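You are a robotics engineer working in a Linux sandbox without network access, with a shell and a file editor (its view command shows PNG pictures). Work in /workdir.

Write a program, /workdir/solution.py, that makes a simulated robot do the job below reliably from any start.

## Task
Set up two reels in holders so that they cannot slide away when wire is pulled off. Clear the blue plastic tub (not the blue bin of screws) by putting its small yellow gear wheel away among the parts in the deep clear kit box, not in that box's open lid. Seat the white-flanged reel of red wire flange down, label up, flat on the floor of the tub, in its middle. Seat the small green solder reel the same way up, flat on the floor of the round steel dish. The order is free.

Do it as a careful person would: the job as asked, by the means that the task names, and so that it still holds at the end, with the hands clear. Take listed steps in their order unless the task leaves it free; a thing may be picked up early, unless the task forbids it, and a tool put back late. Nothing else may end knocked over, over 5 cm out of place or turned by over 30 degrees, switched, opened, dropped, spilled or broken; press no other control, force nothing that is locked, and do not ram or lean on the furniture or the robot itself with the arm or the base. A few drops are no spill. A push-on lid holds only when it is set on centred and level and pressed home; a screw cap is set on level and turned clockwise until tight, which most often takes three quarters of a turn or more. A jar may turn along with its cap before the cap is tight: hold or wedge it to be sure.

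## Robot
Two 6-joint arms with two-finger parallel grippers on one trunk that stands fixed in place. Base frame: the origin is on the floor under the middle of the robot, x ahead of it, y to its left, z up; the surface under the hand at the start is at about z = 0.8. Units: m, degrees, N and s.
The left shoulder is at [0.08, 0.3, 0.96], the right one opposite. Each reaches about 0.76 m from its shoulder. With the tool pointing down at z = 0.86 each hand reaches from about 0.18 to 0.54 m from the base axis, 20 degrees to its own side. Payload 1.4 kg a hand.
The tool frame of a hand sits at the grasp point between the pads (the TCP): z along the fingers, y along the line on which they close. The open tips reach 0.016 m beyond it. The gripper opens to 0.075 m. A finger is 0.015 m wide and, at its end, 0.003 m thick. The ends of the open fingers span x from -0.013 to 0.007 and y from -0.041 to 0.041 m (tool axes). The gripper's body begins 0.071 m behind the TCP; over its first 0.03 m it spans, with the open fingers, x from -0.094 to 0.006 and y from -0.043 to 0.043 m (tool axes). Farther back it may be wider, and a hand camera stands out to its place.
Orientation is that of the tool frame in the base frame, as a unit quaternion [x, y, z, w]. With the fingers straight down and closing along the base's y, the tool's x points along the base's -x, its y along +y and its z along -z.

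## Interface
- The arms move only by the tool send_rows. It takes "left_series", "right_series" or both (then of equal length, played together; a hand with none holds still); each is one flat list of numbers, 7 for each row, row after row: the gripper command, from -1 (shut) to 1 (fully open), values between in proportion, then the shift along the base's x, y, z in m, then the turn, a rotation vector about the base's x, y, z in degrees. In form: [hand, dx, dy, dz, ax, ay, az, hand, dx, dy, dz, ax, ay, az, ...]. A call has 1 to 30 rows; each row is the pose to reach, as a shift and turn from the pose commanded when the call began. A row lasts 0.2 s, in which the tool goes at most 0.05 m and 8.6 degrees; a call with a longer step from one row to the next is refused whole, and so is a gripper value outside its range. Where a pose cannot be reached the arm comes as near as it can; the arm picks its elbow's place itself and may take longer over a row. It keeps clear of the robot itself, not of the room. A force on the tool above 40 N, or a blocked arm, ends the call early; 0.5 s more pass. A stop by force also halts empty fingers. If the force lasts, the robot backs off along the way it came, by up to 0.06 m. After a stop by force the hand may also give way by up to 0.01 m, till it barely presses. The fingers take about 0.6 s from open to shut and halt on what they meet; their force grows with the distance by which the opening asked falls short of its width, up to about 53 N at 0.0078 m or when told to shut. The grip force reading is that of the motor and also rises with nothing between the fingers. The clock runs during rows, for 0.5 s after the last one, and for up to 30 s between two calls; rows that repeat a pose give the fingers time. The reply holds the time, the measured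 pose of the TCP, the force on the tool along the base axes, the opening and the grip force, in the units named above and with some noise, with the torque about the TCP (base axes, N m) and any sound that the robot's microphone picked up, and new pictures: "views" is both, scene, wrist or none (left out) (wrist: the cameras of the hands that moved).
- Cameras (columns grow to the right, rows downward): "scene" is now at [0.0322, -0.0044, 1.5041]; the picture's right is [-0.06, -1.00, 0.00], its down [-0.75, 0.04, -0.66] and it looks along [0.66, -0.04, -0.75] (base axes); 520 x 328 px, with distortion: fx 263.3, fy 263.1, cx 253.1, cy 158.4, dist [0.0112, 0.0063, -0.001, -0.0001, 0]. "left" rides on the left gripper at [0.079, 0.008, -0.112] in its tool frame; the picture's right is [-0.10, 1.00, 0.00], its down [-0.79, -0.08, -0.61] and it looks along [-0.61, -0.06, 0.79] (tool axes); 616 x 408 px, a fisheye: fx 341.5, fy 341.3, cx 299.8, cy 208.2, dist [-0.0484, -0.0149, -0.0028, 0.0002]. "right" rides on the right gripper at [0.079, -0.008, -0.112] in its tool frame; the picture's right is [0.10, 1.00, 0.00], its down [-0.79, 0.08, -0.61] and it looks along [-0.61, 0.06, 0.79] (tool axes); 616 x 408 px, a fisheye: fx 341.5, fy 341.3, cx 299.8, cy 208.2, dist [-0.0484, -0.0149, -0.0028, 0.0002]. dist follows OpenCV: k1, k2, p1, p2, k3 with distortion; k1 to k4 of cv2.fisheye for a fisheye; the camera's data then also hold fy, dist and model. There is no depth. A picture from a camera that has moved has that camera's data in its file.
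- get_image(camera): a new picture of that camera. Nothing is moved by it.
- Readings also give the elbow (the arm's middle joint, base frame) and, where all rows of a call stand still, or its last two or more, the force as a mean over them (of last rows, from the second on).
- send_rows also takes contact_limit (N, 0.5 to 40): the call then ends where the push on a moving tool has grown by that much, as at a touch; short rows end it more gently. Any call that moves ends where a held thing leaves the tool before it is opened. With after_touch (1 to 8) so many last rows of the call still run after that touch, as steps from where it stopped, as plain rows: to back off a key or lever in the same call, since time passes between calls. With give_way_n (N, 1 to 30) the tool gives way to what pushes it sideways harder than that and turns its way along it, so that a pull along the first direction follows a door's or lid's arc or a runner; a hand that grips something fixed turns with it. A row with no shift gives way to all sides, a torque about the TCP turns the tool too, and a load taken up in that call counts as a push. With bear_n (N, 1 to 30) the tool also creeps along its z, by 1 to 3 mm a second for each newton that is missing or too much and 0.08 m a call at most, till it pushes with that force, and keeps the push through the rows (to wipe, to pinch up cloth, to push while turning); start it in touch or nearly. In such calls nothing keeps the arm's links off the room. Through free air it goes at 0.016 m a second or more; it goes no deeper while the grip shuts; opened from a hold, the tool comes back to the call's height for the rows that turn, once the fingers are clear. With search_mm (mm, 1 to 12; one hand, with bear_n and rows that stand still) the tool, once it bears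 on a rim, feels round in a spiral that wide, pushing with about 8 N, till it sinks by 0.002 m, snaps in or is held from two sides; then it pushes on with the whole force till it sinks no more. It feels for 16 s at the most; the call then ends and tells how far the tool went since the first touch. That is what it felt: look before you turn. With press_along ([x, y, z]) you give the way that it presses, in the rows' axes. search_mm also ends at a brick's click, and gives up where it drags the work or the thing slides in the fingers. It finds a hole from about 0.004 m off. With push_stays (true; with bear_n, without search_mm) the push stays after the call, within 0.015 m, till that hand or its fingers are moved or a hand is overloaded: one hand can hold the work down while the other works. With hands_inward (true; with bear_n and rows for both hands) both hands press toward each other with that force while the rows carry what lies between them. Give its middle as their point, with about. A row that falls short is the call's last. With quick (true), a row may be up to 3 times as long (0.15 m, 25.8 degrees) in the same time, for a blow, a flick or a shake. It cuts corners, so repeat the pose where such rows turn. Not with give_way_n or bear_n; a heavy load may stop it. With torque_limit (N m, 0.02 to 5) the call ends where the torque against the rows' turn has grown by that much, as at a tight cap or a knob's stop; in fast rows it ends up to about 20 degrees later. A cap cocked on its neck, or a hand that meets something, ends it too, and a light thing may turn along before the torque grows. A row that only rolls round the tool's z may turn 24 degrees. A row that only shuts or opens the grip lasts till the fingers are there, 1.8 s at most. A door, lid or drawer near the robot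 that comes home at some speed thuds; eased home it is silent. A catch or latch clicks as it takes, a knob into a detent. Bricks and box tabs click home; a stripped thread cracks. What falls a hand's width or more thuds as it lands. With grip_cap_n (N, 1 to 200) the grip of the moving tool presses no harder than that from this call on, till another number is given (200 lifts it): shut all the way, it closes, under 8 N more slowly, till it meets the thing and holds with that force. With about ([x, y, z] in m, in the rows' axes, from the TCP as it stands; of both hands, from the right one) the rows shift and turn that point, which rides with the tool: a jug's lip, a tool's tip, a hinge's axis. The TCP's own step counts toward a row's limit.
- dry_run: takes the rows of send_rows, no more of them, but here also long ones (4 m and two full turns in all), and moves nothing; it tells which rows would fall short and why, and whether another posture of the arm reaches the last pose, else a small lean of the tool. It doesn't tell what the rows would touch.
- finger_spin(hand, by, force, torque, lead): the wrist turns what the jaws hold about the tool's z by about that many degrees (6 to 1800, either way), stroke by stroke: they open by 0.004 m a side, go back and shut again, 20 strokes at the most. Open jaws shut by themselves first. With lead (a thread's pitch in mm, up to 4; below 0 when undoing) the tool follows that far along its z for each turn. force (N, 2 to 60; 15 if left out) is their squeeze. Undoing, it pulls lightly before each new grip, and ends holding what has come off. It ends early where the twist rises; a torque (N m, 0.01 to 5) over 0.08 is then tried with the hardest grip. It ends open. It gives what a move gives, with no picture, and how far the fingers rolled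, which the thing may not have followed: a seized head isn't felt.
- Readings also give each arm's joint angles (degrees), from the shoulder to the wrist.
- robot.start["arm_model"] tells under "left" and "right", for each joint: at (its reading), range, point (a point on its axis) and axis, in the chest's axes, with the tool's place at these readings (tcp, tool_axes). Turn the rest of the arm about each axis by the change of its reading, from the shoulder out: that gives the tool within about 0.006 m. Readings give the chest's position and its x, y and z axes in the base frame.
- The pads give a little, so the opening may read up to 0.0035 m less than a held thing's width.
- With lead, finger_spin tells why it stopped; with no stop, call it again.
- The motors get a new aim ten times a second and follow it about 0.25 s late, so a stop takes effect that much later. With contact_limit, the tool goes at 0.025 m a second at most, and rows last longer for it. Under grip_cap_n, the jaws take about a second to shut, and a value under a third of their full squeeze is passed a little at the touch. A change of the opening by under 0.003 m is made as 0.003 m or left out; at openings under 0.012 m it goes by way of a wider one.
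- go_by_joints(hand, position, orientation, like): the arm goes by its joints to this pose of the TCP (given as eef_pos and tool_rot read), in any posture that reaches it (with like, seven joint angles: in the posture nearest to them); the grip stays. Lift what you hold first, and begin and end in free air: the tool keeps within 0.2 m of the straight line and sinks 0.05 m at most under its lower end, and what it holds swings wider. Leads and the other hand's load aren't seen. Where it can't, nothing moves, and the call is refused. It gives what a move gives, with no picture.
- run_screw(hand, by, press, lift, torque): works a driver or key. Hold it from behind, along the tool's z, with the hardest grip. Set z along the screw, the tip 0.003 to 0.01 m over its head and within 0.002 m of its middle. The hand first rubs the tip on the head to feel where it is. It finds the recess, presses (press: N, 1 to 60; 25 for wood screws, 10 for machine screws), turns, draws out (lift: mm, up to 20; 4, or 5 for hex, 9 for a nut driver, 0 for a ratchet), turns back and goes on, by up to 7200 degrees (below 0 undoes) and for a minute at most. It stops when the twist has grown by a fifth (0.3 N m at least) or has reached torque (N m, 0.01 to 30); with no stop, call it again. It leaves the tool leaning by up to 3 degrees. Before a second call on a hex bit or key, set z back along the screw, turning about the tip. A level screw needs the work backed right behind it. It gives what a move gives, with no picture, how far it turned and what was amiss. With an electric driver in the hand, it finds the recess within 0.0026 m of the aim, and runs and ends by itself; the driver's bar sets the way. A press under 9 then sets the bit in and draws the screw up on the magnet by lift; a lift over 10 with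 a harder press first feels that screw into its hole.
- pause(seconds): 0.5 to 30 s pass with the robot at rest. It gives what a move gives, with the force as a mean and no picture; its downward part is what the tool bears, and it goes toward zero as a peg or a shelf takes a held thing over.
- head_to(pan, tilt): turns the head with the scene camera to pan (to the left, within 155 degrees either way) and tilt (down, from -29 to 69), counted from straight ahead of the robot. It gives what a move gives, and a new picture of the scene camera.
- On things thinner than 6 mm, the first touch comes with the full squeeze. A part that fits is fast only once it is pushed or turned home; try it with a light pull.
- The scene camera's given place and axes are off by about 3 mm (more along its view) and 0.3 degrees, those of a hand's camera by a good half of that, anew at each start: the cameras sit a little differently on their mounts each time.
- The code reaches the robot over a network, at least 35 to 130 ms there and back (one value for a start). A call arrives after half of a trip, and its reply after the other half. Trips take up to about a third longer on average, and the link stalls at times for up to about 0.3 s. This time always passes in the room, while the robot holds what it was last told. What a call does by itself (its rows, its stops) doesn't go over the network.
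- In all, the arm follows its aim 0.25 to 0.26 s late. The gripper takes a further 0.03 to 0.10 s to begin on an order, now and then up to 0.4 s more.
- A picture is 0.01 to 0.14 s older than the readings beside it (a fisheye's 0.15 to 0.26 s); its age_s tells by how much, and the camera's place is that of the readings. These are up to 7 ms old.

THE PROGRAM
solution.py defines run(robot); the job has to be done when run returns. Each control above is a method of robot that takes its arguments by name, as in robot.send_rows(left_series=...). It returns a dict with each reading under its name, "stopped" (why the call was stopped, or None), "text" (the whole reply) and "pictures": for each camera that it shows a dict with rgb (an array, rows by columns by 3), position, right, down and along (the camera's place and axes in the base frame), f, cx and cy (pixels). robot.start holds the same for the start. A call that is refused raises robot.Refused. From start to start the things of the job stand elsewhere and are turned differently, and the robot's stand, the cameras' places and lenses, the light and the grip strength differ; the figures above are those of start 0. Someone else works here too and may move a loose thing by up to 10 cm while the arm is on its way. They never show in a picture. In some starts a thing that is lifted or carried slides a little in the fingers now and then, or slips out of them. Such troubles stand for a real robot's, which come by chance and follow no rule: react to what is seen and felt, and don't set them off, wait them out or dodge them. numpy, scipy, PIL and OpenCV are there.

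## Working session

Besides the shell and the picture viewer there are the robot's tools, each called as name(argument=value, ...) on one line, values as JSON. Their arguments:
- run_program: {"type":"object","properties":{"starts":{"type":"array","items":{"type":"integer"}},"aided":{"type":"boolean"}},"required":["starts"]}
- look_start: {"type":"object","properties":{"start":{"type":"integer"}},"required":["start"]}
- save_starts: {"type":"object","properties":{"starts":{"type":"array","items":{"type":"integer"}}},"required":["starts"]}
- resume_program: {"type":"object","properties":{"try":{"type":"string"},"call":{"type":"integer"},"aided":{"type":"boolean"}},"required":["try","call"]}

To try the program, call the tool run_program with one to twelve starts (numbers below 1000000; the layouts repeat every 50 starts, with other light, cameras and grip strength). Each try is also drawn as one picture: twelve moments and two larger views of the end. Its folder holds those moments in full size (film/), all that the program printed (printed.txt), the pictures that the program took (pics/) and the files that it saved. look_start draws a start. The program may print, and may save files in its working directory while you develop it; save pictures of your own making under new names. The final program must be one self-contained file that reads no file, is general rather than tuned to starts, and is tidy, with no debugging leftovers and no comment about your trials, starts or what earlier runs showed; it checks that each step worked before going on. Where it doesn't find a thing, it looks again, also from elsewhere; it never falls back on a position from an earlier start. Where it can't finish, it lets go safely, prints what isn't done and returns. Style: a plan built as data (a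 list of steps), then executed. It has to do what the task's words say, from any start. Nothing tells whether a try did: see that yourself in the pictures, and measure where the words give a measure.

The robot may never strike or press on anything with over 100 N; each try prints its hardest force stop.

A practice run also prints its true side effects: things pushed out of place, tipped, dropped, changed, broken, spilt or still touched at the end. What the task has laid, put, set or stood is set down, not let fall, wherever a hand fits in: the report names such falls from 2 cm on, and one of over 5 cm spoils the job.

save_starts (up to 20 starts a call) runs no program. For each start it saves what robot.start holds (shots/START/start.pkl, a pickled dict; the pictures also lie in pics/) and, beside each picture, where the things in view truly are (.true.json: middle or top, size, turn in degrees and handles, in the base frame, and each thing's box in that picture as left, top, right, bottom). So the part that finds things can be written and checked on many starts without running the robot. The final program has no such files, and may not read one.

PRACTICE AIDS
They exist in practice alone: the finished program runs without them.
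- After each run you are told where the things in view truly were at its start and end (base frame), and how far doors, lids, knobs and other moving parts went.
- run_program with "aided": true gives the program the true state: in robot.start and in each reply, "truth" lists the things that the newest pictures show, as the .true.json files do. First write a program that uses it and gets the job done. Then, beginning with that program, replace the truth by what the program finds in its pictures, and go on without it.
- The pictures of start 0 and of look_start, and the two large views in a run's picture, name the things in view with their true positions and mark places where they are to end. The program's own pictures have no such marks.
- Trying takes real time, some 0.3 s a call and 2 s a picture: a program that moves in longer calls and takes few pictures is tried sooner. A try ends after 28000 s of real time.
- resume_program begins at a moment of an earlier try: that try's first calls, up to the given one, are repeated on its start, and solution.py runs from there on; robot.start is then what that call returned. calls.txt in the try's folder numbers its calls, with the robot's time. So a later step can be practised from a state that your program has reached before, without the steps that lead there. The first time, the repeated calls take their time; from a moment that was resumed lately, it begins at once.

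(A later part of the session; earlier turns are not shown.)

```bash
cd /workdir && ls && wc -l sol/* && cat sol/1_shapes.py sol/2_vision.py
```

```text
dev
pics
runs
shots
sol
solution.py
start0
tmp
  184 sol/1_shapes.py
  366 sol/2_vision.py
  297 sol/3_arm.py
  476 sol/4_job.py
 1323 total
"""Clear the gear wheel out of the tub and seat two reels in their holders.

Things are found by fitting simple coloured shapes to the pictures: roughly
with the head camera, then exactly, relative to the fingers, with the camera
of the hand that works. The job itself is the list PLAN at the end.
"""
from copy import copy
from dataclasses import dataclass, field, replace

import cv2
import numpy as np
from scipy.spatial.transform import Rotation

TABLE = 0.8
UP = np.array([0.0, 0.0, 1.0])


# ------------------------------------------------------------------ geometry

def unit(v):
    v = np.asarray(v, float)
    return v / (np.linalg.norm(v, axis=-1, keepdims=True) + 1e-12)


def turn(vector):
    """Rotation matrix of a rotation vector in degrees."""
    return Rotation.from_rotvec(vector, degrees=True).as_matrix()


def turn_between(a, b):
    """Rotation vector (degrees) that takes orientation a to b."""
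    return Rotation.from_matrix(b @ a.T).as_rotvec(degrees=True)


def swing(a, b):
    """The least rotation that takes direction a to direction b."""
    axis = np.cross(a, b)
    return turn(unit(axis) * np.degrees(np.arctan2(np.linalg.norm(axis), np.dot(a, b))))


def apart(a, b):
    """Distance of two places, seen from above."""
    return float(np.hypot(a[0] - b[0], a[1] - b[1]))


def at_height(place, z):
    return np.array([place[0], place[1], z])


def ramp(x, zero, one):
    return np.clip((x - zero) / (one - zero), 0.0, 1.0)


def cylinder(radius, *heights):
    a = np.linspace(0, 2 * np.pi, 40, endpoint=False)
    return np.vstack([np.c_[radius * np.cos(a), radius * np.sin(a), np.full(40, z)] for z in heights])


def block(length, width, *heights, corner=0.0005, at=(0.0, 0.0), yaw=0.0, pitch=0.0):
    """Corners of a block with rounded upright edges."""
    a = np.radians([quarter + k for quarter in (0, 90, 180, 270) for k in (1, 30, 60, 89)])
    way = np.c_[np.cos(a), np.sin(a)]
    outline = np.sign(way) * [length / 2 - corner, width / 2 - corner] + corner * way
    middle = np.mean(heights)
    points = np.vstack([np.c_[outline, np.full(16, z - middle)] for z in heights])
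    return points @ (turn(UP * yaw) @ turn([pitch, 0, 0])).T + [at[0], at[1], middle]


def cord(radius, *places):
    """The straight pieces of a cord that runs through some places."""
    ball = radius * np.vstack([np.eye(3), -np.eye(3)])
    return [np.vstack([ball + a, ball + b]) for a, b in zip(places, places[1:])]


# -------------------------------------------------------------------- things

@dataclass(frozen=True, eq=False)
class Kind:
    """The shape of a thing, with its foot at the origin."""
    name: str
    size: tuple             # length, width, height
    parts: tuple            # what is seen of it: convex parts as (colour, points)
    marks: tuple = ()       # colours to know it by; the first is searched for
    solids: tuple = ()      # what a hand may hit: convex plateaus, the later on or within the earlier
    period: float = 0.0     # turn after which it looks the same; 0 for a round thing
    sure: float = 0.4       # least score at which it counts as seen


@dataclass
class Thing:
    """A thing of some kind at some place."""
    kind: Kind
    foot: np.ndarray
    axes: np.ndarray = field(default_factory=lambda: np.eye(3))
    score: float = 0.0

    def world(self, points):
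        return np.asarray(points) @ self.axes.T + self.foot

    def local(self, points):
        return (np.asarray(points) - self.foot) @ self.axes

    @property
    def up(self):
        return self.axes[:, 2]

    @property
    def top(self):
        return self.world([0, 0, self.kind.size[2]])

    @property
    def middle(self):
        return self.world([0, 0, self.kind.size[2] / 2])

    @property
    def lean(self):
        return float(np.degrees(np.arccos(np.clip(self.up[2], -1, 1))))

    def covers(self, place, margin=0.0):
        """Whether a place lies within the thing's outline, seen from above."""
        x, y, _ = abs(self.local(place))
        length, width, _ = np.divide(self.kind.size, 2) + margin
        return bool(x < length and y < width if self.kind.period else np.hypot(x, y) < length)


def reel(name, radius, height, thick, wound, flange, wire, marks):
    parts = (("hole", cylinder(0.0057, -0.0002)),
             (flange, cylinder(radius, 0, thick)),
             (wire, cylinder(wound, thick, height - thick)),
             (flange, cylinder(radius, height - thick, height)),
             ("hole", cylinder(0.0057, height + 0.0002)))
    return Kind(name, (2 * radius, 2 * radius, height), parts, marks, (cylinder(radius, 0, height),))


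TUB_FLOOR, DISH_FLOOR, BOX_FLOOR = 0.004, 0.014, 0.038
WIRE = reel("wire reel", 0.035, 0.045, 0.0028, 0.0292, "plain", "red", ("red", "hole"))
SOLDER = reel("solder reel", 0.026, 0.0264, 0.0017, 0.0219, "green", "steel", ("green", "hole"))
GEAR = Kind("gear wheel", (0.026, 0.026, 0.006), (("yellow", cylinder(0.0127, 0.0055, 0.006)),), ("yellow",),
            (cylinder(0.013, 0, 0.01),))
TUB = Kind("tub", (0.084, 0.1, 0.036),
           (("blue", np.vstack([block(0.0804, 0.0964, 0, corner=0.0065), block(0.084, 0.1, 0.034, 0.036, corner=0.0065)])),
            ("inside", block(0.0762, 0.0922, 0.0361, corner=0.005))),
           ("blue",), (block(0.084, 0.1, 0.036, corner=0.0065), block(0.077, 0.093, TUB_FLOOR, corner=0.004)), period=180)
DISH = Kind("dish", (0.129, 0.129, 0.03), (), solids=(cylinder(0.065, 0.03), cylinder(0.055, DISH_FLOOR)))
DISH_RINGS = ((0.0635, 0.03), (0.0545, 0.013))      # radius and height of its rim and of its floor's edge
SERVO_LEAD = cord(0.0014, (-0.081, -0.0414, 0.0594), (-0.07, -0.0493, 0.0576), (-0.0646, -0.0655, 0.058),
                  (-0.0535, -0.0726, 0.0588), (-0.0365, -0.0794, 0.0607), (-0.015, -0.0848, 0.0652),
                  (0.0022, -0.0798, 0.0684), (0.018, -0.068, 0.0698))
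BOX_PARTS = (("sky", block(0.041, 0.043, 0.052, at=(0.018, 0.031), yaw=13, pitch=16)),          # keypad
             ("pink", block(0.042, 0.013, 0.044, at=(0.027, 0.001), yaw=13, pitch=16)),
             ("navy", block(0.023, 0.012, 0.038, 0.058, at=(0.001, -0.058), yaw=16)),           # servo
             ("red", block(0.026, 0.015, 0.038, 0.054, at=(-0.024, 0.043), yaw=10)),            # buzzer
             ("dark", block(0.016, 0.019, 0.038, 0.055, at=(-0.0105, 0.004), yaw=13)),          # relay
             ("dark", block(0.004, 0.035, 0.038, 0.064, at=(-0.069, 0.018))),                   # joystick
             ("dark", block(0.02, 0.021, 0.043, 0.061, at=(-0.056, 0.016), corner=0.004)),
             ("dark", block(0.014, 0.008, 0.0555, 0.0585, at=(-0.0894, -0.0403), yaw=10)),      # plug
             ("green", block(0.002, 0.0345, 0.038, 0.062, at=(-0.062, 0.072))),                 # circuit board
             *(("orange", piece) for piece in SERVO_LEAD))
BOX = Kind("kit box", (0.177, 0.218, 0.055), BOX_PARTS, ("sky", "navy", "red", "dark", "green", "orange"),
           (block(0.03, 0.13, 0.056, at=(-0.1, 0)), block(0.177, 0.218, 0.055), block(0.162, 0.204, BOX_FLOOR),
            block(0.17, 0.218, 0.055, at=(0.175, 0)), block(0.032, 0.014, 0.067, at=(0.001, -0.058), yaw=16),
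            *(points for _, points in BOX_PARTS)),
           period=360, sure=0.3)
SUPPLY = Kind("power supply", (0.131, 0.171, 0.129),
              (("plain", block(0.1, 0.171, 0, 0.129)), ("dark", block(0.001, 0.171, 0.002, 0.129, at=(-0.0505, 0)))),
              ("dark",), (block(0.14, 0.175, 0.129, at=(-0.002, 0)),), period=360, sure=0.55)
FIXTURES, LOOSE = (SUPPLY, BOX, TUB, DISH), (WIRE, SOLDER, GEAR)
FLOORS = {TUB: TUB_FLOOR, DISH: DISH_FLOOR, BOX: BOX_FLOOR}


def finger_tips(gap):
    """The ends of both fingers, in the tool's axes."""
    tip = np.array([[0.0055, 0, 0.016], [-0.005, 0, 0.016], [0.0055, 0.003, 0.016], [-0.005, 0.003, 0.016],
                    [-0.018, 0, -0.001], [0.006, 0, -0.001], [0.006, 0.008, -0.001]]) + [0, gap / 2 + 0.0003, 0]
    return Kind("fingers", (0.02, gap, 0.016), (("dark", tip), ("dark", tip * [1, -1, 1])), ("dark",))


def hand_parts(gap):
    """Convex parts that together cover what a hand's camera sees of the hand."""
    tip = finger_tips(gap).parts[0][1]
    root = np.array([[x, gap / 2 + y, -0.055] for x in (-0.075, 0.006) for y in (0, 0.034)])
    finger = np.vstack([tip[4:], root])
    body = block(0.1, 0.15, -0.1, -0.052, at=(-0.044, 0))
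    return [tip, finger, tip * [1, -1, 1], finger * [1, -1, 1], body]


# -------------------------------------------------------------------- vision

# How much of a colour a pixel has (for edges), and whether it is of that colour (for areas).
TONES = {
    "red": lambda r, g, b: r - (g + b) / 2,
    "pink": lambda r, g, b: r - (g + b) / 2,
    "orange": lambda r, g, b: r - b,
    "green": lambda r, g, b: 2.5 * (g - (r + b) / 2),
    "blue": lambda r, g, b: b - r,
    "sky": lambda r, g, b: (g + b) / 2 - r,
    "navy": lambda r, g, b: b - (r + g) / 2,
    "yellow": lambda r, g, b: (r + g) / 2 - b,
    "dark": lambda r, g, b: -(r + g + b) / 6,
    "hole": lambda r, g, b: -(r + g + b) / 6,
}
COLOURS = {
    "red": lambda r, g, b, v: ramp((r - np.maximum(g, b) - abs(g - b)) / v, 0.15, 0.45),
    "orange": lambda r, g, b, v: ramp(np.minimum(r - g, 1.5 * (g - b)) / v, 0.08, 0.25),
    "green": lambda r, g, b, v: ramp((g - np.maximum(r, b)) / v, 0.03, 0.12),
    "blue": lambda r, g, b, v: ramp(np.minimum(b - r, 3 * (g - r)) / v, 0.1, 0.25) * ramp((b - g) / v, 0.55, 0.4),
    "sky": lambda r, g, b, v: ramp(np.minimum(g - r, 2 * (b - g)), 0.1, 0.2),
    "navy": lambda r, g, b, v: ramp((b - np.maximum(r, g)) / v, 0.15, 0.4),
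    "yellow": lambda r, g, b, v: ramp((np.minimum(r, g) - b - abs(r - g)) / v, 0.08, 0.25),
    "dark": lambda r, g, b, v: ramp(v, 0.6, 0.4),
}


class View:
    """A picture, balanced so that the table is white, and the camera that took it."""

    def __init__(self, picture):
        u, _, vt = np.linalg.svd(np.array([picture["right"], picture["down"], picture["along"]], float).T)
        self.axes = u @ vt
        self.eye = np.asarray(picture["position"], float)
        self.focal = picture["f"]
        self.lens = np.array([[picture["f"], 0, picture["cx"]],
                              [0, picture.get("fy", picture["f"]), picture["cy"]], [0, 0, 1.0]])
        self.dist = np.asarray(picture.get("dist", np.zeros(5)), float)
        self.fisheye = picture.get("model") == "fisheye"
        rgb = cv2.GaussianBlur(picture["rgb"].astype(np.float32), (0, 0), 0.9 if self.fisheye else 0.5)
        some = rgb[::4, ::4].reshape(-1, 3)
        light = some.mean(axis=1)
        low, high = np.percentile(light, [60, 92])
        self.rgb = rgb / np.median(some[(light >= low) & (light <= high)], axis=0)
        self.grey = self.rgb.mean(axis=2)
        self.open = np.zeros(self.grey.shape, np.float32)
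        self.open[2:-2, 2:-2] = 1
        if self.fisheye:
            rows, columns = np.indices(self.grey.shape)
            self.open[np.hypot(columns - picture["cx"], rows - picture["cy"]) > 0.92 * self.focal] = 0
        self.layers = {}

    def project(self, points):
        x, y, z = ((np.reshape(points, (-1, 3)) - self.eye) @ self.axes).T
        k = self.dist
        if self.fisheye:
            r = np.hypot(x, y) + 1e-12
            angle = np.minimum(np.arctan2(r, z), 1.45)
            scale = angle * np.polyval([k[3], k[2], k[1], k[0], 1], angle ** 2) / r
            x, y = x * scale, y * scale
        else:
            x, y = x / np.maximum(z, 0.01), y / np.maximum(z, 0.01)
            r2 = np.minimum(x * x + y * y, 3.0)
            scale = np.polyval([k[4], k[1], k[0], 1], r2)
            x, y = (x * scale + 2 * k[2] * x * y + k[3] * (r2 + 2 * x * x),
                    y * scale + 2 * k[3] * x * y + k[2] * (r2 + 2 * y * y))
        return np.c_[x, y] * np.diag(self.lens)[:2] + self.lens[:2, 2]

    def rays(self, pixels):
        undistort = cv2.fisheye.undistortPoints if self.fisheye else cv2.undistortPoints
        flat = undistort(np.reshape(pixels, (-1, 1, 2)).astype(float), self.lens, self.dist)[:, 0]
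        return unit(np.c_[flat, np.ones(len(flat))]) @ self.axes.T

    def on_level(self, ray, z):
        """Where a ray meets the level z."""
        return self.eye + ray * (z - self.eye[2]) / min(ray[2], -0.05)

    def tone(self, colour):
        if colour not in TONES:
            return np.zeros_like(self.grey)
        if ("tone", colour) not in self.layers:
            self.layers["tone", colour] = TONES[colour](*cv2.split(self.rgb))
        return self.layers["tone", colour]

    def share(self, colour):
        if colour not in self.layers:
            self.layers[colour] = COLOURS[colour](*cv2.split(self.rgb), self.grey + 0.08).astype(np.float32)
        return self.layers[colour]

    def hide(self, parts, margin=4):
        """Leave out of all fits what these convex parts cover."""
        for points in parts:
            points = np.vstack([points, (points + np.roll(points, 1, axis=0)) / 2])
            outline = cv2.convexHull(np.clip(self.project(points), -2000, 2000).astype(np.int32))
            cv2.fillConvexPoly(self.open, outline, 0)
            cv2.polylines(self.open, [outline], True, 0, max(1, 2 * margin))

    def without(self, parts, margin=1):
        """The same view with some parts hidden."""
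        view = copy(self)
        view.open = self.open.copy()
        view.hide(parts, margin if self.fisheye else 0)
        return view

    def into(self, tub):
        """The same view with the tub's near walls hidden."""
        corners = np.multiply(tub.kind.size, [[0.5, 0.5, 1], [-0.5, 0.5, 1], [-0.5, -0.5, 1], [0.5, -0.5, 1]])
        rims = [np.array(ends) for ends in zip(corners, np.roll(corners, 1, axis=0))]
        return self.without([tub.world(np.vstack([rim, rim * [0.92, 0.93, 1], rim * [1, 1, 0]])) for rim in rims
                             if (tub.local(self.eye) - rim.mean(axis=0))[:2] @ rim.mean(axis=0)[:2] > 0])


def sample(layer, pixels):
    """Values of a picture layer at an array of pixel places."""
    pixels = np.asarray(pixels, np.float32)
    grid = pixels if pixels.ndim == 3 else pixels[None]
    return cv2.remap(layer, grid, None, cv2.INTER_LINEAR).reshape(pixels.shape[:-1])


class Outline:
    """How a thing would look from a camera: the outlines of its parts, the farthest first."""

    def __init__(self, view, thing):
        self.view = view
        self.axes = swing(UP, unit(thing.middle - view.eye))
        self.parts = []
        placed = [(colour, thing.world(points)) for colour, points in thing.kind.parts]
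        for colour, points in sorted(placed, key=lambda p: -np.linalg.norm(p[1].mean(axis=0) - view.eye)):
            flat = self.flatten(points)
            order = cv2.convexHull((flat * 1000).astype(np.float32), returnPoints=False)[:, 0]
            self.parts.append((colour, points[order], flat[order]))

    def flatten(self, points):
        seen = (points - self.view.eye) @ self.axes
        return seen[:, :2] / np.maximum(seen[:, 2:], 0.005)

    def raise_(self, flat):
        return self.view.eye + np.c_[flat, np.ones(len(flat))] @ self.axes.T

    def owner(self, flat):
        """Number of the part that shows at each place, or -1."""
        owner = np.full(len(flat), -1)
        for number, (_, _, corners) in enumerate(self.parts):
            side = np.roll(corners, -1, axis=0) - corners
            outward = np.c_[side[:, 1], -side[:, 0]]
            owner[(flat @ outward.T <= (corners * outward).sum(axis=1)).all(axis=1)] = number
        return owner

    def colour_of(self, owner):
        return np.array([part[0] for part in self.parts] + ["table"])[owner]

    def patch(self, colour, count=18):
        """Rays on and around the parts of a colour: points, pixels, the colour due at each."""
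        corners = np.vstack([part[2] for part in self.parts if part[0] == colour][-1 if colour == "hole" else 0:])
        low, high = corners.min(axis=0), corners.max(axis=0)
        margin = 0.15 * (high - low) + 1.5 / self.view.focal
        flat = np.stack(np.meshgrid(*np.linspace(low - margin, high + margin, count).T), axis=-1).reshape(-1, 2)
        points = self.raise_(flat)
        return points, self.view.project(points), self.colour_of(self.owner(flat))

    def borders(self):
        """Points on the borders that show, their outward normals in the picture, the colours on both sides."""
        pixel = 1 / self.view.focal
        for number, (colour, points, flat) in enumerate(self.parts):
            side = np.roll(flat, -1, axis=0) - flat
            run = np.r_[0, np.cumsum(np.linalg.norm(side, axis=1) + 1e-9)]
            count = int(np.clip(run[-1] / pixel / 2, 12, 110))
            along = (np.arange(count) + 0.5) * run[-1] / count
            k = np.searchsorted(run, along) - 1
            share = ((along - run[k]) / (run[k + 1] - run[k]))[:, None]
            places = points[k] + share * (np.roll(points, -1, axis=0)[k] - points[k])
            here, outward = self.flatten(places), unit(np.c_[side[k, 1], -side[k, 0]])
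            beyond = self.owner(here + outward * pixel)
            shows = (self.owner(here - outward * pixel * 0.3) == number) & (beyond < number)
            ahead = self.view.project(self.raise_(here + unit(side[k]) * pixel)) - self.view.project(places)
            normals = unit(np.c_[ahead[:, 1], -ahead[:, 0]])
            others = self.colour_of(beyond)
            for other in sorted(set(others[shows])):
                chosen = shows & (others == other)
                yield places[chosen], normals[chosen], colour, other


def likeness(view, thing):
    """How well the picture shows the thing's colours where they are due, from 0 to 1."""
    outline, scores = Outline(view, thing), []
    for colour in thing.kind.marks:
        _, pixels, due = outline.patch(colour)
        free = sample(view.open, pixels) > 0.99
        on, off = free & (due == colour), free & (due != colour) & (due != "inside")
        if on.sum() < max(3, 0.25 * (due == colour).sum()) or not off.any():
            if not scores and not thing.kind.period:
                return 0.0
        elif colour == "hole":
            grey = sample(view.grey, pixels)
            scores.append(ramp(grey[on].mean() / (grey[off].mean() + 0.01), 1.0, 0.55))
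        else:
            has = sample(view.share(colour), pixels)
            scores.append(max(0.0, has[on].mean() - has[off].mean()))
    scores = sorted(scores or [0.0])[-3:]
    return float((np.mean(scores) + 2 * scores[0]) / 3)


def find_edges(view, thing, reach):
    """Match border points of a thing to edges within reach (pixels): points, normals, edges, weights."""
    steps = np.arange(-reach - 1, reach + 1.01, 0.5)
    found = []
    for points, normals, inner, outer in Outline(view, thing).borders():
        coloured = inner in TONES or outer in TONES
        if (inner == outer and coloured) or (not coloured and reach > 2):
            continue
        pixels = view.project(points)
        lines = pixels[:, None] + steps[:, None] * normals[:, None]
        if inner == "hole":
            outer = "table"
        values = sample(view.tone(inner), lines) - sample(view.tone(outer), lines) if coloured \
            else sample(view.grey, lines)
        fall = (values[:, :-2] - values[:, 2:]) * (sample(view.open, lines)[:, 1:-1] > 0.99)
        fall = fall if coloured else abs(fall) / 2
        best = (fall * (1 - 0.4 * (steps[1:-1] / reach) ** 2))[:, 1:-1].argmax(axis=1) + 1
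        before, peak, after = (fall[np.arange(len(best)), best + k] for k in (-1, 0, 1))
        offset = np.clip(0.5 * (before - after) / np.minimum(before - 2 * peak + after, -1e-6), -1, 1)
        weight = ramp(peak, 0.008, 0.04) * (peak >= np.maximum(before, after) - 0.002) * (before != 0) * (after != 0)
        keep = sample(view.open, pixels) > 0.99
        edges = pixels + (steps[best + 1] + 0.5 * offset)[:, None] * normals
        found.append((points[keep], normals[keep], edges[keep], weight[keep]))
    return [np.concatenate(column) for column in zip(*found)] if found else [np.zeros(0)] * 4


def fit(view, start, reaches, lean=0.0, rise=0.0, slide=0.05, spin=20.0):
    """Move a thing till its borders lie on the picture's edges.

    lean and spin (degrees), rise and slide (m) tell how far it may be from where it starts.
    """
    doubt = np.maximum([slide, slide, rise, lean, lean, spin if start.kind.period else 0], 1e-6)
    pivot, change, thing = start.top, np.zeros(6), start

    def moved(by):
        rotation = turn(by[3:] * doubt[3:])
        return replace(start, foot=pivot + rotation @ (start.foot - pivot) + by[:3] * doubt[:3],
                       axes=rotation @ start.axes)

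    for reach in reaches:
        points, normals, edges, weights = find_edges(view, thing, reach)
        if weights.sum() < 5:
            break
        local = thing.local(points)

        def misses(by):
            return ((view.project(moved(by).world(local)) - edges) * normals).sum(axis=1)

        slopes = np.array([(misses(change + 0.001 * e) - misses(change)) / 0.001 for e in np.eye(6)]).T
        for spread in (reach / 2, reach / 3, reach / 4):
            miss = misses(change)
            trust = weights / (1 + (miss / max(spread, 0.5)) ** 2) / max(1.5, reach) ** 2
            change = change - np.linalg.solve(slopes.T @ (slopes * trust[:, None]) + np.eye(6),
                                              slopes.T @ (trust * miss) + change)
        thing = moved(change)
    return replace(thing, score=likeness(view, thing))


def blobs(view, colour, least):
    """Mean rays and solid angles of the patches of a colour."""
    mask = ((view.share(colour) > 0.5) & (view.open > 0)).astype(np.uint8)
    mask = cv2.morphologyEx(mask, cv2.MORPH_CLOSE, np.ones((3, 3), np.uint8))
    _, _, stats, centres = cv2.connectedComponentsWithStats(mask)
    return [(view.rays(centre)[0], area) for centre, area in zip(centres[1:], stats[1:, cv2.CC_STAT_AREA])
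            if area >= least]


def on_bench(place):
    return 0.15 < place[0] < 0.95 and abs(place[1]) < 0.7


def put_on_blob(view, thing, ray, area):
    """Shift a thing sideways till its first mark lies on a blob; None if the sizes don't agree."""
    colour = thing.kind.marks[0]
    z = np.mean([thing.world(points)[:, 2].mean() for name, points in thing.kind.parts if name == colour])
    goal = view.on_level(ray, z)
    if not on_bench(goal):
        return None
    thing = replace(thing, foot=thing.foot + at_height(goal - thing.middle, 0))
    for _ in range(3):
        points, pixels, due = Outline(view, thing).patch(colour)
        on = ((due == colour) | (due == "inside")) & (sample(view.open, pixels) > 0.5)
        if not on.any():
            return None
        thing = replace(thing, foot=thing.foot + goal - view.on_level(unit(points[on].mean(axis=0) - view.eye), z))
    due_area = on.mean() * cv2.contourArea(cv2.convexHull(pixels.astype(np.float32)))
    return thing if 0.2 < area / (due_area + 1) < 2.5 else None


def ring_votes(view, x, y, z, radius):
    """How well the picture, seen from above, shows a grey ring at the level z around each place of a grid."""
    pixels = view.project(np.stack([x, y, np.full(x.shape, z)], axis=-1)).reshape(*x.shape, 2)
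    grey = cv2.GaussianBlur(sample(view.grey, pixels), (0, 0), 0.8)
    usable = sample(view.open * (1 - view.share("navy")), pixels)
    slope = cv2.Sobel(grey, -1, 1, 0) + 1j * cv2.Sobel(grey, -1, 0, 1)
    ways = cv2.erode(usable, np.ones((5, 5))) * slope ** 2 / (abs(slope) ** 2 + 0.15 ** 2)
    near = np.arange(-40, 41) * (x[0, 1] - x[0, 0])
    place = near[None] + 1j * near[:, None] + 1e-9
    ring = np.exp(-0.5 * ((abs(place) - radius) / 0.002) ** 2)
    ring = ring / ring.sum() * (place / abs(place)) ** 2
    return sum(cv2.filter2D(part(ways).astype(np.float32), -1, part(ring), borderType=cv2.BORDER_CONSTANT)
               for part in (np.real, np.imag))


def find_dish(view, around, span):
    """The dish where the picture best shows its rings, or None; from afar only its rim can be told."""
    offsets = np.arange(-span - 0.065, span + 0.065, 0.002)
    x, y = np.meshgrid(around[0] + offsets, around[1] + offsets)
    rings, levels = (DISH_RINGS, TABLE + np.linspace(-0.01, 0.01, 7)) if view.fisheye else (DISH_RINGS[:1], [TABLE])
    votes = np.array([np.min([ring_votes(view, x, y, level + height, radius - 0.001) for radius, height in rings], axis=0)
                      for level in levels])
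    k, row, column = np.unravel_index(votes.argmax(), votes.shape)
    if votes.max() < (0.2 if view.fisheye else 0.58):
        return None
    return Thing(DISH, np.array([x[row, column], y[row, column], levels[k]]), score=float(votes.max()))


def guesses_of(view, kind, z, around, span):
    """Rough places for an upright thing with its foot at the level z, within a span around a place."""
    guesses = []
    for ray, area in blobs(view, kind.marks[0], 60 if view.fisheye else 8):
        turned = [put_on_blob(view, Thing(kind, UP * z, turn(UP * yaw)), ray, area)
                  for yaw in np.arange(0, kind.period or 1, 15)]
        turned = [replace(thing, score=likeness(view, thing)) for thing in turned
                  if thing and apart(thing.foot, around) < span]
        guesses += sorted(turned, key=lambda thing: -thing.score)[:1]
    return sorted(guesses, key=lambda thing: -thing.score)[:4]


def refine(view, start):
    """Fit a thing to a view: upright to the head camera's, in any attitude to a hand camera's."""
    return fit(view, start, (16, 12, 8, 4, 2, 2), lean=4, rise=0.006) if view.fisheye else fit(view, start, (4, 3, 2))


def best_of(things):
    """The match with the best score, if that is good enough."""
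    best = max(things, key=lambda thing: thing.score, default=None)
    return best if best and best.score >= best.kind.sure else None


def hidden(view, thing):
    """Whether most of a thing's top is out of sight."""
    rim = thing.world(cylinder(thing.kind.size[0] / 2, thing.kind.size[2]))
    return sample(view.open, view.project(rim)).mean() < 0.6


def shiftings(view, thing, by):
    """A thing shifted to all sides in the picture."""
    return [replace(thing, foot=thing.foot + view.axes @ [x, y, 0]) for x in (-by, 0, by) for y in (-by, 0, by) if x or y]


def leanings(thing, angle):
    """A thing leant about its top to all sides."""
    rotations = [turn(angle * np.array([np.cos(a), np.sin(a), 0])) for a in np.arange(6) * np.pi / 3]
    return [replace(thing, foot=thing.top + r @ (thing.foot - thing.top), axes=r @ thing.axes) for r in rotations]


def litter(view, places):
    """How surely something other than the bare table shows at places."""
    vivid = (view.rgb.max(axis=2) - view.rgb.min(axis=2)) / (view.grey + 0.08)
    other = np.maximum(ramp(vivid, 0.15, 0.3), ramp(view.grey, 0.6, 0.45)) * view.open
    return sample(other.astype(np.float32), view.project(places).reshape(*places.shape[:2], 2))
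```

```bash
cd /workdir && cat sol/3_arm.py
```

```text
# ---------------------------------------------------------------------- arms

OPEN = 0.075        # widest opening of a gripper
TIPS = np.array([0.0, 0.0, 0.017])
HUB = (0, 0, 0.01)
LOW_THINGS = 0.032  # height allowed for whatever else lies on the bench
STICTION = 0.032    # most that a command may run ahead of the tool before the joints give
BEARING = {"bear_n": 2, "press_along": [0, 0, -1]}


class Stuck(Exception):
    """A step can't go on the way it was begun."""


class Moved(Stuck):
    """A thing is no longer where the hand was going."""


def tool_axes(heading, tilt, roll=0.0):
    """Tool axes with the fingers tilted from straight down toward a heading; takes arrays too."""
    angles = np.stack(np.broadcast_arrays(heading, 180 - np.asarray(tilt, float), roll), axis=-1)
    return Rotation.from_euler("ZYZ", angles, degrees=True).as_matrix()


def hand_points(gap):
    """Points on the fingers, body and camera of a hand, in the tool's axes."""
    sections = ((0.016, -0.005, 0.003), (0.008, -0.012, 0.005), (0, -0.018, 0.008), (-0.01, -0.028, 0.012),
                (-0.022, -0.04, 0.018), (-0.036, -0.055, 0.025), (-0.055, -0.075, 0.033))
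    fingers = [(x, side * (gap / 2 + y), z) for z, back, thick in sections for x in (back, back / 2, 0.006)
               for y in (0, thick) for side in (-1, 1)]
    body = [(x, y, z) for x in (-0.094, -0.044, 0.006) for y in (-0.055, 0, 0.055) for z in (-0.07, -0.1, -0.16)]
    camera = [(x, y, z) for x in (0.03, 0.05, 0.072, 0.099) for y in (-0.022, 0, 0.022) for z in (-0.107, -0.135)]
    return np.array(fingers + body + camera)


class Terrain:
    """A map of how high the known things stand, and of where unknown ones lie."""
    STEP, CORNER, SHAPE = 0.002, np.array([0.0, -0.7]), (700, 500)

    def __init__(self, things, clutter=None):
        self.heights, self.grown = np.full(self.SHAPE, TABLE, np.float32), {}
        self.clutter = np.zeros(self.SHAPE, np.float32) if clutter is None else clutter
        for thing in things:
            own = np.zeros_like(self.heights)
            for points in thing.kind.solids:
                points = thing.world(points)
                outline = cv2.convexHull(np.int32((points[:, :2] - self.CORNER) / self.STEP * 16))
                cv2.fillConvexPoly(own, outline, float(points[:, 2].max()), shift=4)
            self.heights = np.maximum(self.heights, own)

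    @classmethod
    def clutter_in(cls, view):
        rows, columns = np.indices(cls.SHAPE) * cls.STEP
        places = np.stack([columns + cls.CORNER[0], rows + cls.CORNER[1], np.full(cls.SHAPE, TABLE + 0.012)], axis=-1)
        return cv2.blur(cv2.dilate(litter(view, places), np.ones((5, 5))), (7, 7))

    def cells(self, points):
        cells = np.rint((points[..., :2] - self.CORNER) / self.STEP).astype(int)
        return np.clip(cells[..., 1], 0, self.SHAPE[0] - 1), np.clip(cells[..., 0], 0, self.SHAPE[1] - 1)

    def room(self, points, margin):
        """How high points are above all that stands within a margin around them."""
        if margin not in self.grown:
            size = 2 * round(margin / self.STEP) + 1
            self.grown[margin] = cv2.dilate(self.heights, cv2.getStructuringElement(cv2.MORPH_ELLIPSE, (size, size)))
        return points[..., 2] - self.grown[margin][self.cells(points)]

    def risk(self, points):
        """How likely points are to be inside an unknown thing."""
        return self.clutter[self.cells(points)] * ramp(points[..., 2] - TABLE, LOW_THINGS + 0.005, 0.015)


class Arm:
    """What an arm can reach, from the robot's own model of it."""

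    def __init__(self, model, chest):
        base, shoulder, _, elbow, wrist, hinge, roller = np.array(model["point"]) + chest
        tcp, axes = np.array(model["tcp"]) + chest, np.array(model["tool_axes"]).T
        self.base = at_height(base, shoulder[2])
        self.ahead = apart(base, shoulder)
        self.length = np.linalg.norm(elbow - shoulder) + np.linalg.norm(wrist - elbow)
        self.hinge = np.array([(roller - tcp) @ axes[:, 0], 0, (hinge - tcp) @ axes[:, 2]])
        self.drop = np.linalg.norm(tcp + axes @ self.hinge - wrist)

    def heading(self, place):
        return float(np.degrees(np.arctan2(place[1] - self.base[1], place[0] - self.base[0])))

    def posture(self, place, axes):
        """For tool poses: the length that the arm has to spare, and its wrist's side bend and roll in degrees."""
        hinge = place + axes @ self.hinge - self.base
        out = unit(hinge * [1, 1, 0])
        side, along = np.cross(UP, out), axes[..., 2]
        bend = (along * side).sum(axis=-1)
        wrist = hinge - self.drop * unit(along - bend[..., None] * side) - self.ahead * out
        roll = np.arctan2((axes[..., 0] * side).sum(axis=-1), (axes[..., 1] * side).sum(axis=-1))
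        return self.length - np.linalg.norm(wrist, axis=-1), np.degrees(np.arcsin(bend)), np.degrees(roll)

    def strain(self, place, axes):
        """A cost for tool poses: under 1 where they are easy, over 10 where they are out of reach."""
        spare, bend, roll = self.posture(place, axes)
        return (ramp(spare, 0.04, 0.012) + 3 * ramp(spare, 0.018, 0.008) + np.maximum(0, 0.008 - spare) * 3000
                + (bend / 40) ** 2 + 0.5 * (roll / 90) ** 2 + np.maximum(0, abs(roll) - 100)
                + np.maximum(0, abs(bend) - 65))


class Hand:
    """One arm with its gripper and camera. Poses are the readings, corrected by what the camera has seen."""

    def __init__(self, robot, side):
        self.robot, self.side, self.reading = robot, side, robot.start
        self.arm = Arm(robot.start["arm_model"][side], np.array(robot.start["chest position"]))
        self.skew = np.eye(3)   # true tool axes in those that are read
        self.offsets = []       # where the camera has seen the fingers, from where they are due
        self.opening = OPEN
        self.load = None        # the held thing, in the tool's axes
        self.parked = False
        view = View(robot.start["pictures"][side])
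        self.calibrate(view)
        self.camera = self.mount(view)

    @property
    def place(self):
        return np.array(self.reading[self.side + "_eef_pos"])

    @property
    def read_axes(self):
        return Rotation.from_quat(self.reading[self.side + "_tool_rot"]).as_matrix()

    @property
    def axes(self):
        return self.read_axes @ self.skew

    @property
    def gap(self):
        return self.reading[self.side + "_finger_gap"]

    @property
    def held(self):
        return replace(self.load, foot=self.place + self.axes @ self.load.foot, axes=self.axes @ self.load.axes)

    def hold(self, thing):
        self.load = replace(thing, foot=(thing.foot - self.place) @ self.axes, axes=self.axes.T @ thing.axes)

    def send(self, poses, **options):
        """Play rows of (shift, turn). True if they ran to their end."""
        grip = float(np.clip(2 * self.opening / OPEN - 1, -1, 1))
        rows = [float(value) for shift, rotation in poses for value in (grip, *shift, *rotation)]
        self.reading = self.robot.send_rows(**{self.side + "_series": rows}, **options)
        self.parked = False
        if self.load and self.gap < 0.6 * self.load.kind.size[0]:
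            name, self.load = self.load.kind.name, None
            raise Stuck(f"the {name} slipped out of the fingers")
        return not self.reading["stopped"]

    def rest(self, rows=1, **options):
        self.send([(np.zeros(3), np.zeros(3))] * rows, **options)

    def set_opening(self, opening):
        self.opening = opening
        self.rest(3)

    def move(self, *places, axes, pace):
        """Go smoothly through the places, turning to the axes on the longest leg. True if nothing stopped it."""
        points = np.array([self.place, *places]) - self.place
        rotation = turn_between(self.axes, axes)
        lengths = np.linalg.norm(np.diff(points, axis=0), axis=1)
        turning = lengths.argmax()
        counts = np.ceil(lengths / pace).astype(int) + 1
        counts[turning] = max(counts[turning], np.ceil(np.linalg.norm(rotation) / 5))
        poses = [(points[leg] + (points[leg + 1] - points[leg]) * share, rotation * np.clip(leg - turning + share, 0, 1))
                 for leg, count in enumerate(counts) for share in np.sin(np.arange(1, count + 1) / count * np.pi / 2) ** 2]
        while poses:
            (shift, turned), now, poses = poses[:30][-1], poses[:30], poses[30:]
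            if not self.send(now):
                return False
            poses = [(s - shift, turn_between(turn(turned), turn(t))) for s, t in poses]
        return True

    def creep(self, place, axes, bearing=False):
        """Keep to a straight line by short steps, each making up for the last. False where the tool is held back.

        The joints stick for a while when they turn back, so a stall counts as a touch only once the tool was under way.
        """
        start, way, length = self.place, unit(place - self.place), np.linalg.norm(place - self.place)
        stride, owed, allowed = 0.006, 0.0, STICTION
        while (gone := (self.place - start) @ way) < length - 0.0015:
            step = min(stride, length - gone)
            shift = (start + way * (gone + step) - self.place) * [1, 1, not bearing]
            rotation = turn_between(self.axes, axes)
            self.send([(shift, rotation / max(1, np.linalg.norm(rotation) / 4))], **(BEARING if bearing else {}))
            made = (self.place - start) @ way - gone
            stride, owed, allowed = (0.01, 0.0, 0.014) if made > 0.7 * step else (0.006, owed + step - made, allowed)
            if owed > allowed:
                self.send([(-0.008 * way, np.zeros(3))])
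                return False
        return True

    def strain(self, place, axes):
        return self.arm.strain(place, axes @ self.skew.T)

    def within_reach(self, place, axes):
        """The place, drawn back toward the robot as far as is needed to reach it."""
        for _ in range(4):
            short = max(0.0, 0.01 - self.arm.posture(place, axes @ self.skew.T)[0])
            place = place - short * unit((place - self.arm.base) * [1, 1, 0])
        return place

    def settle(self, place, axes, within):
        """Go to a pose nearby, making up for the give of the joints, till it is met within so much ahead, aside, up."""
        place, aside, owed = self.within_reach(place, axes), unit(axes[:, 1] * [1, 1, 0]), np.zeros(3)
        for _ in range(6):
            miss = abs(np.array([np.cross(aside, UP), aside, UP]) @ (place - self.place))
            if (miss < within).all() and np.linalg.norm(turn_between(self.axes, axes)) < 1.2:
                return
            arrived = self.move(place, axes=axes, pace=0.012)
            owed += place - self.place
            if not arrived or np.linalg.norm(owed) > 1.3 * STICTION:
                self.move(self.place - owed / 2, axes=axes, pace=0.012)
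                raise Stuck(f"the {self.side} hand met something")

    def touch_down(self, most):
        """Sink by that much at most, till the hand or its load rests lightly on something."""
        self.rest(int(np.clip(4 + most / 0.0015, 4, 30)), **BEARING)

    def rise(self, z):
        """Go straight up to a height, or a little above it."""
        if z > self.place[2]:
            self.creep(self.within_reach(at_height(self.place, z + 0.002), self.axes), self.axes)

    def travel(self, place, axes, terrain):
        """Go to a pose over the top of all that stands between."""
        place, start = self.within_reach(place, axes), self.place
        points = hand_points(self.gap)
        if self.load:
            points = np.vstack([points, self.load.world(self.load.kind.solids[0])])
        rotation, shares = turn_between(self.axes, axes), np.linspace(0, 1, 30)
        swept = np.array([start + (place - start) * s + points @ (turn(rotation * s) @ self.axes).T for s in shares])
        room = np.minimum(terrain.room(swept, 0.016), swept[..., 2] - TABLE - LOW_THINGS).min(axis=1)
        needed = start[2] + (place[2] - start[2]) * shares + (0.011 if self.load else 0.025) - room
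        for lift in np.arange(0, 0.2, 0.003):
            first, last = (max(z, min(start[2], place[2]) + lift) for z in (start[2], place[2]))
            if (first + (last - first) * shares >= needed).all():
                break
        if (start[2] - needed).min() < 0.02:
            self.rise(max(first, start[2] + 0.003))
        over = self.within_reach(at_height(place, last), axes)
        arrived = self.move(over, place, axes=axes, pace=0.022 if self.load else 0.03)
        if not arrived or np.linalg.norm(place - self.place) > STICTION:
            raise Stuck(f"the {self.side} hand met something on its way")

    def park(self, terrain):
        """Take the hand aside, where it is clear of the work and out of the head camera's way."""
        if not self.parked:
            outward = np.sign(self.arm.base[1])
            self.travel(self.arm.base + [0.2, 0.12 * outward, 0.06], tool_axes(20 * outward, 10), terrain)
            self.parked = True

    def hull(self):
        """Points around the hand and its wrist."""
        return self.place + np.vstack([hand_points(self.gap), block(0.1, 0.1, -0.26, at=(-0.044, 0))]) @ self.axes.T

    def calibrate(self, view):
        """Note where the camera sees the empty fingers."""
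        tips = fit(view, Thing(finger_tips(self.gap), self.place, self.read_axes), (8, 5, 3, 2, 2), rise=0.002, slide=0.003)
        if tips.score > 0.4:
            self.offsets.append((tips.foot - self.place) @ self.read_axes)

    def mount(self, view):
        """The camera's place and axes in the tool's."""
        offset = np.median(self.offsets, axis=0) if self.offsets else 0
        return (view.eye - self.place) @ self.read_axes - offset, self.read_axes.T @ view.axes

    def look(self):
        """A view from the hand's camera, with the hand itself left out."""
        self.rest(1)
        view = View(self.robot.get_image(camera=self.side)["pictures"][self.side])
        if not self.load and self.gap > 0.03 and len(self.offsets) < 9:
            self.calibrate(view)
        self.camera = self.mount(view)
        self.align(view).hide([self.place + points @ self.axes.T for points in hand_parts(self.gap)])
        return view

    def align(self, view):
        """Put the newest view where the hand's camera is now thought to be."""
        view.eye, view.axes = self.place + self.axes @ self.camera[0], self.axes @ self.camera[1]
        return view

    def level_by(self, thing):
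        """Correct the tool's axes by a thing that stands upright; gives the thing as corrected."""
        righting = swing(thing.up, UP)
        skew = self.read_axes.T @ righting @ self.axes
        if np.linalg.norm(turn_between(np.eye(3), skew)) > 9:
            return thing
        self.skew = skew
        return replace(thing, foot=self.place + righting @ (thing.foot - self.place), axes=righting @ thing.axes)
```

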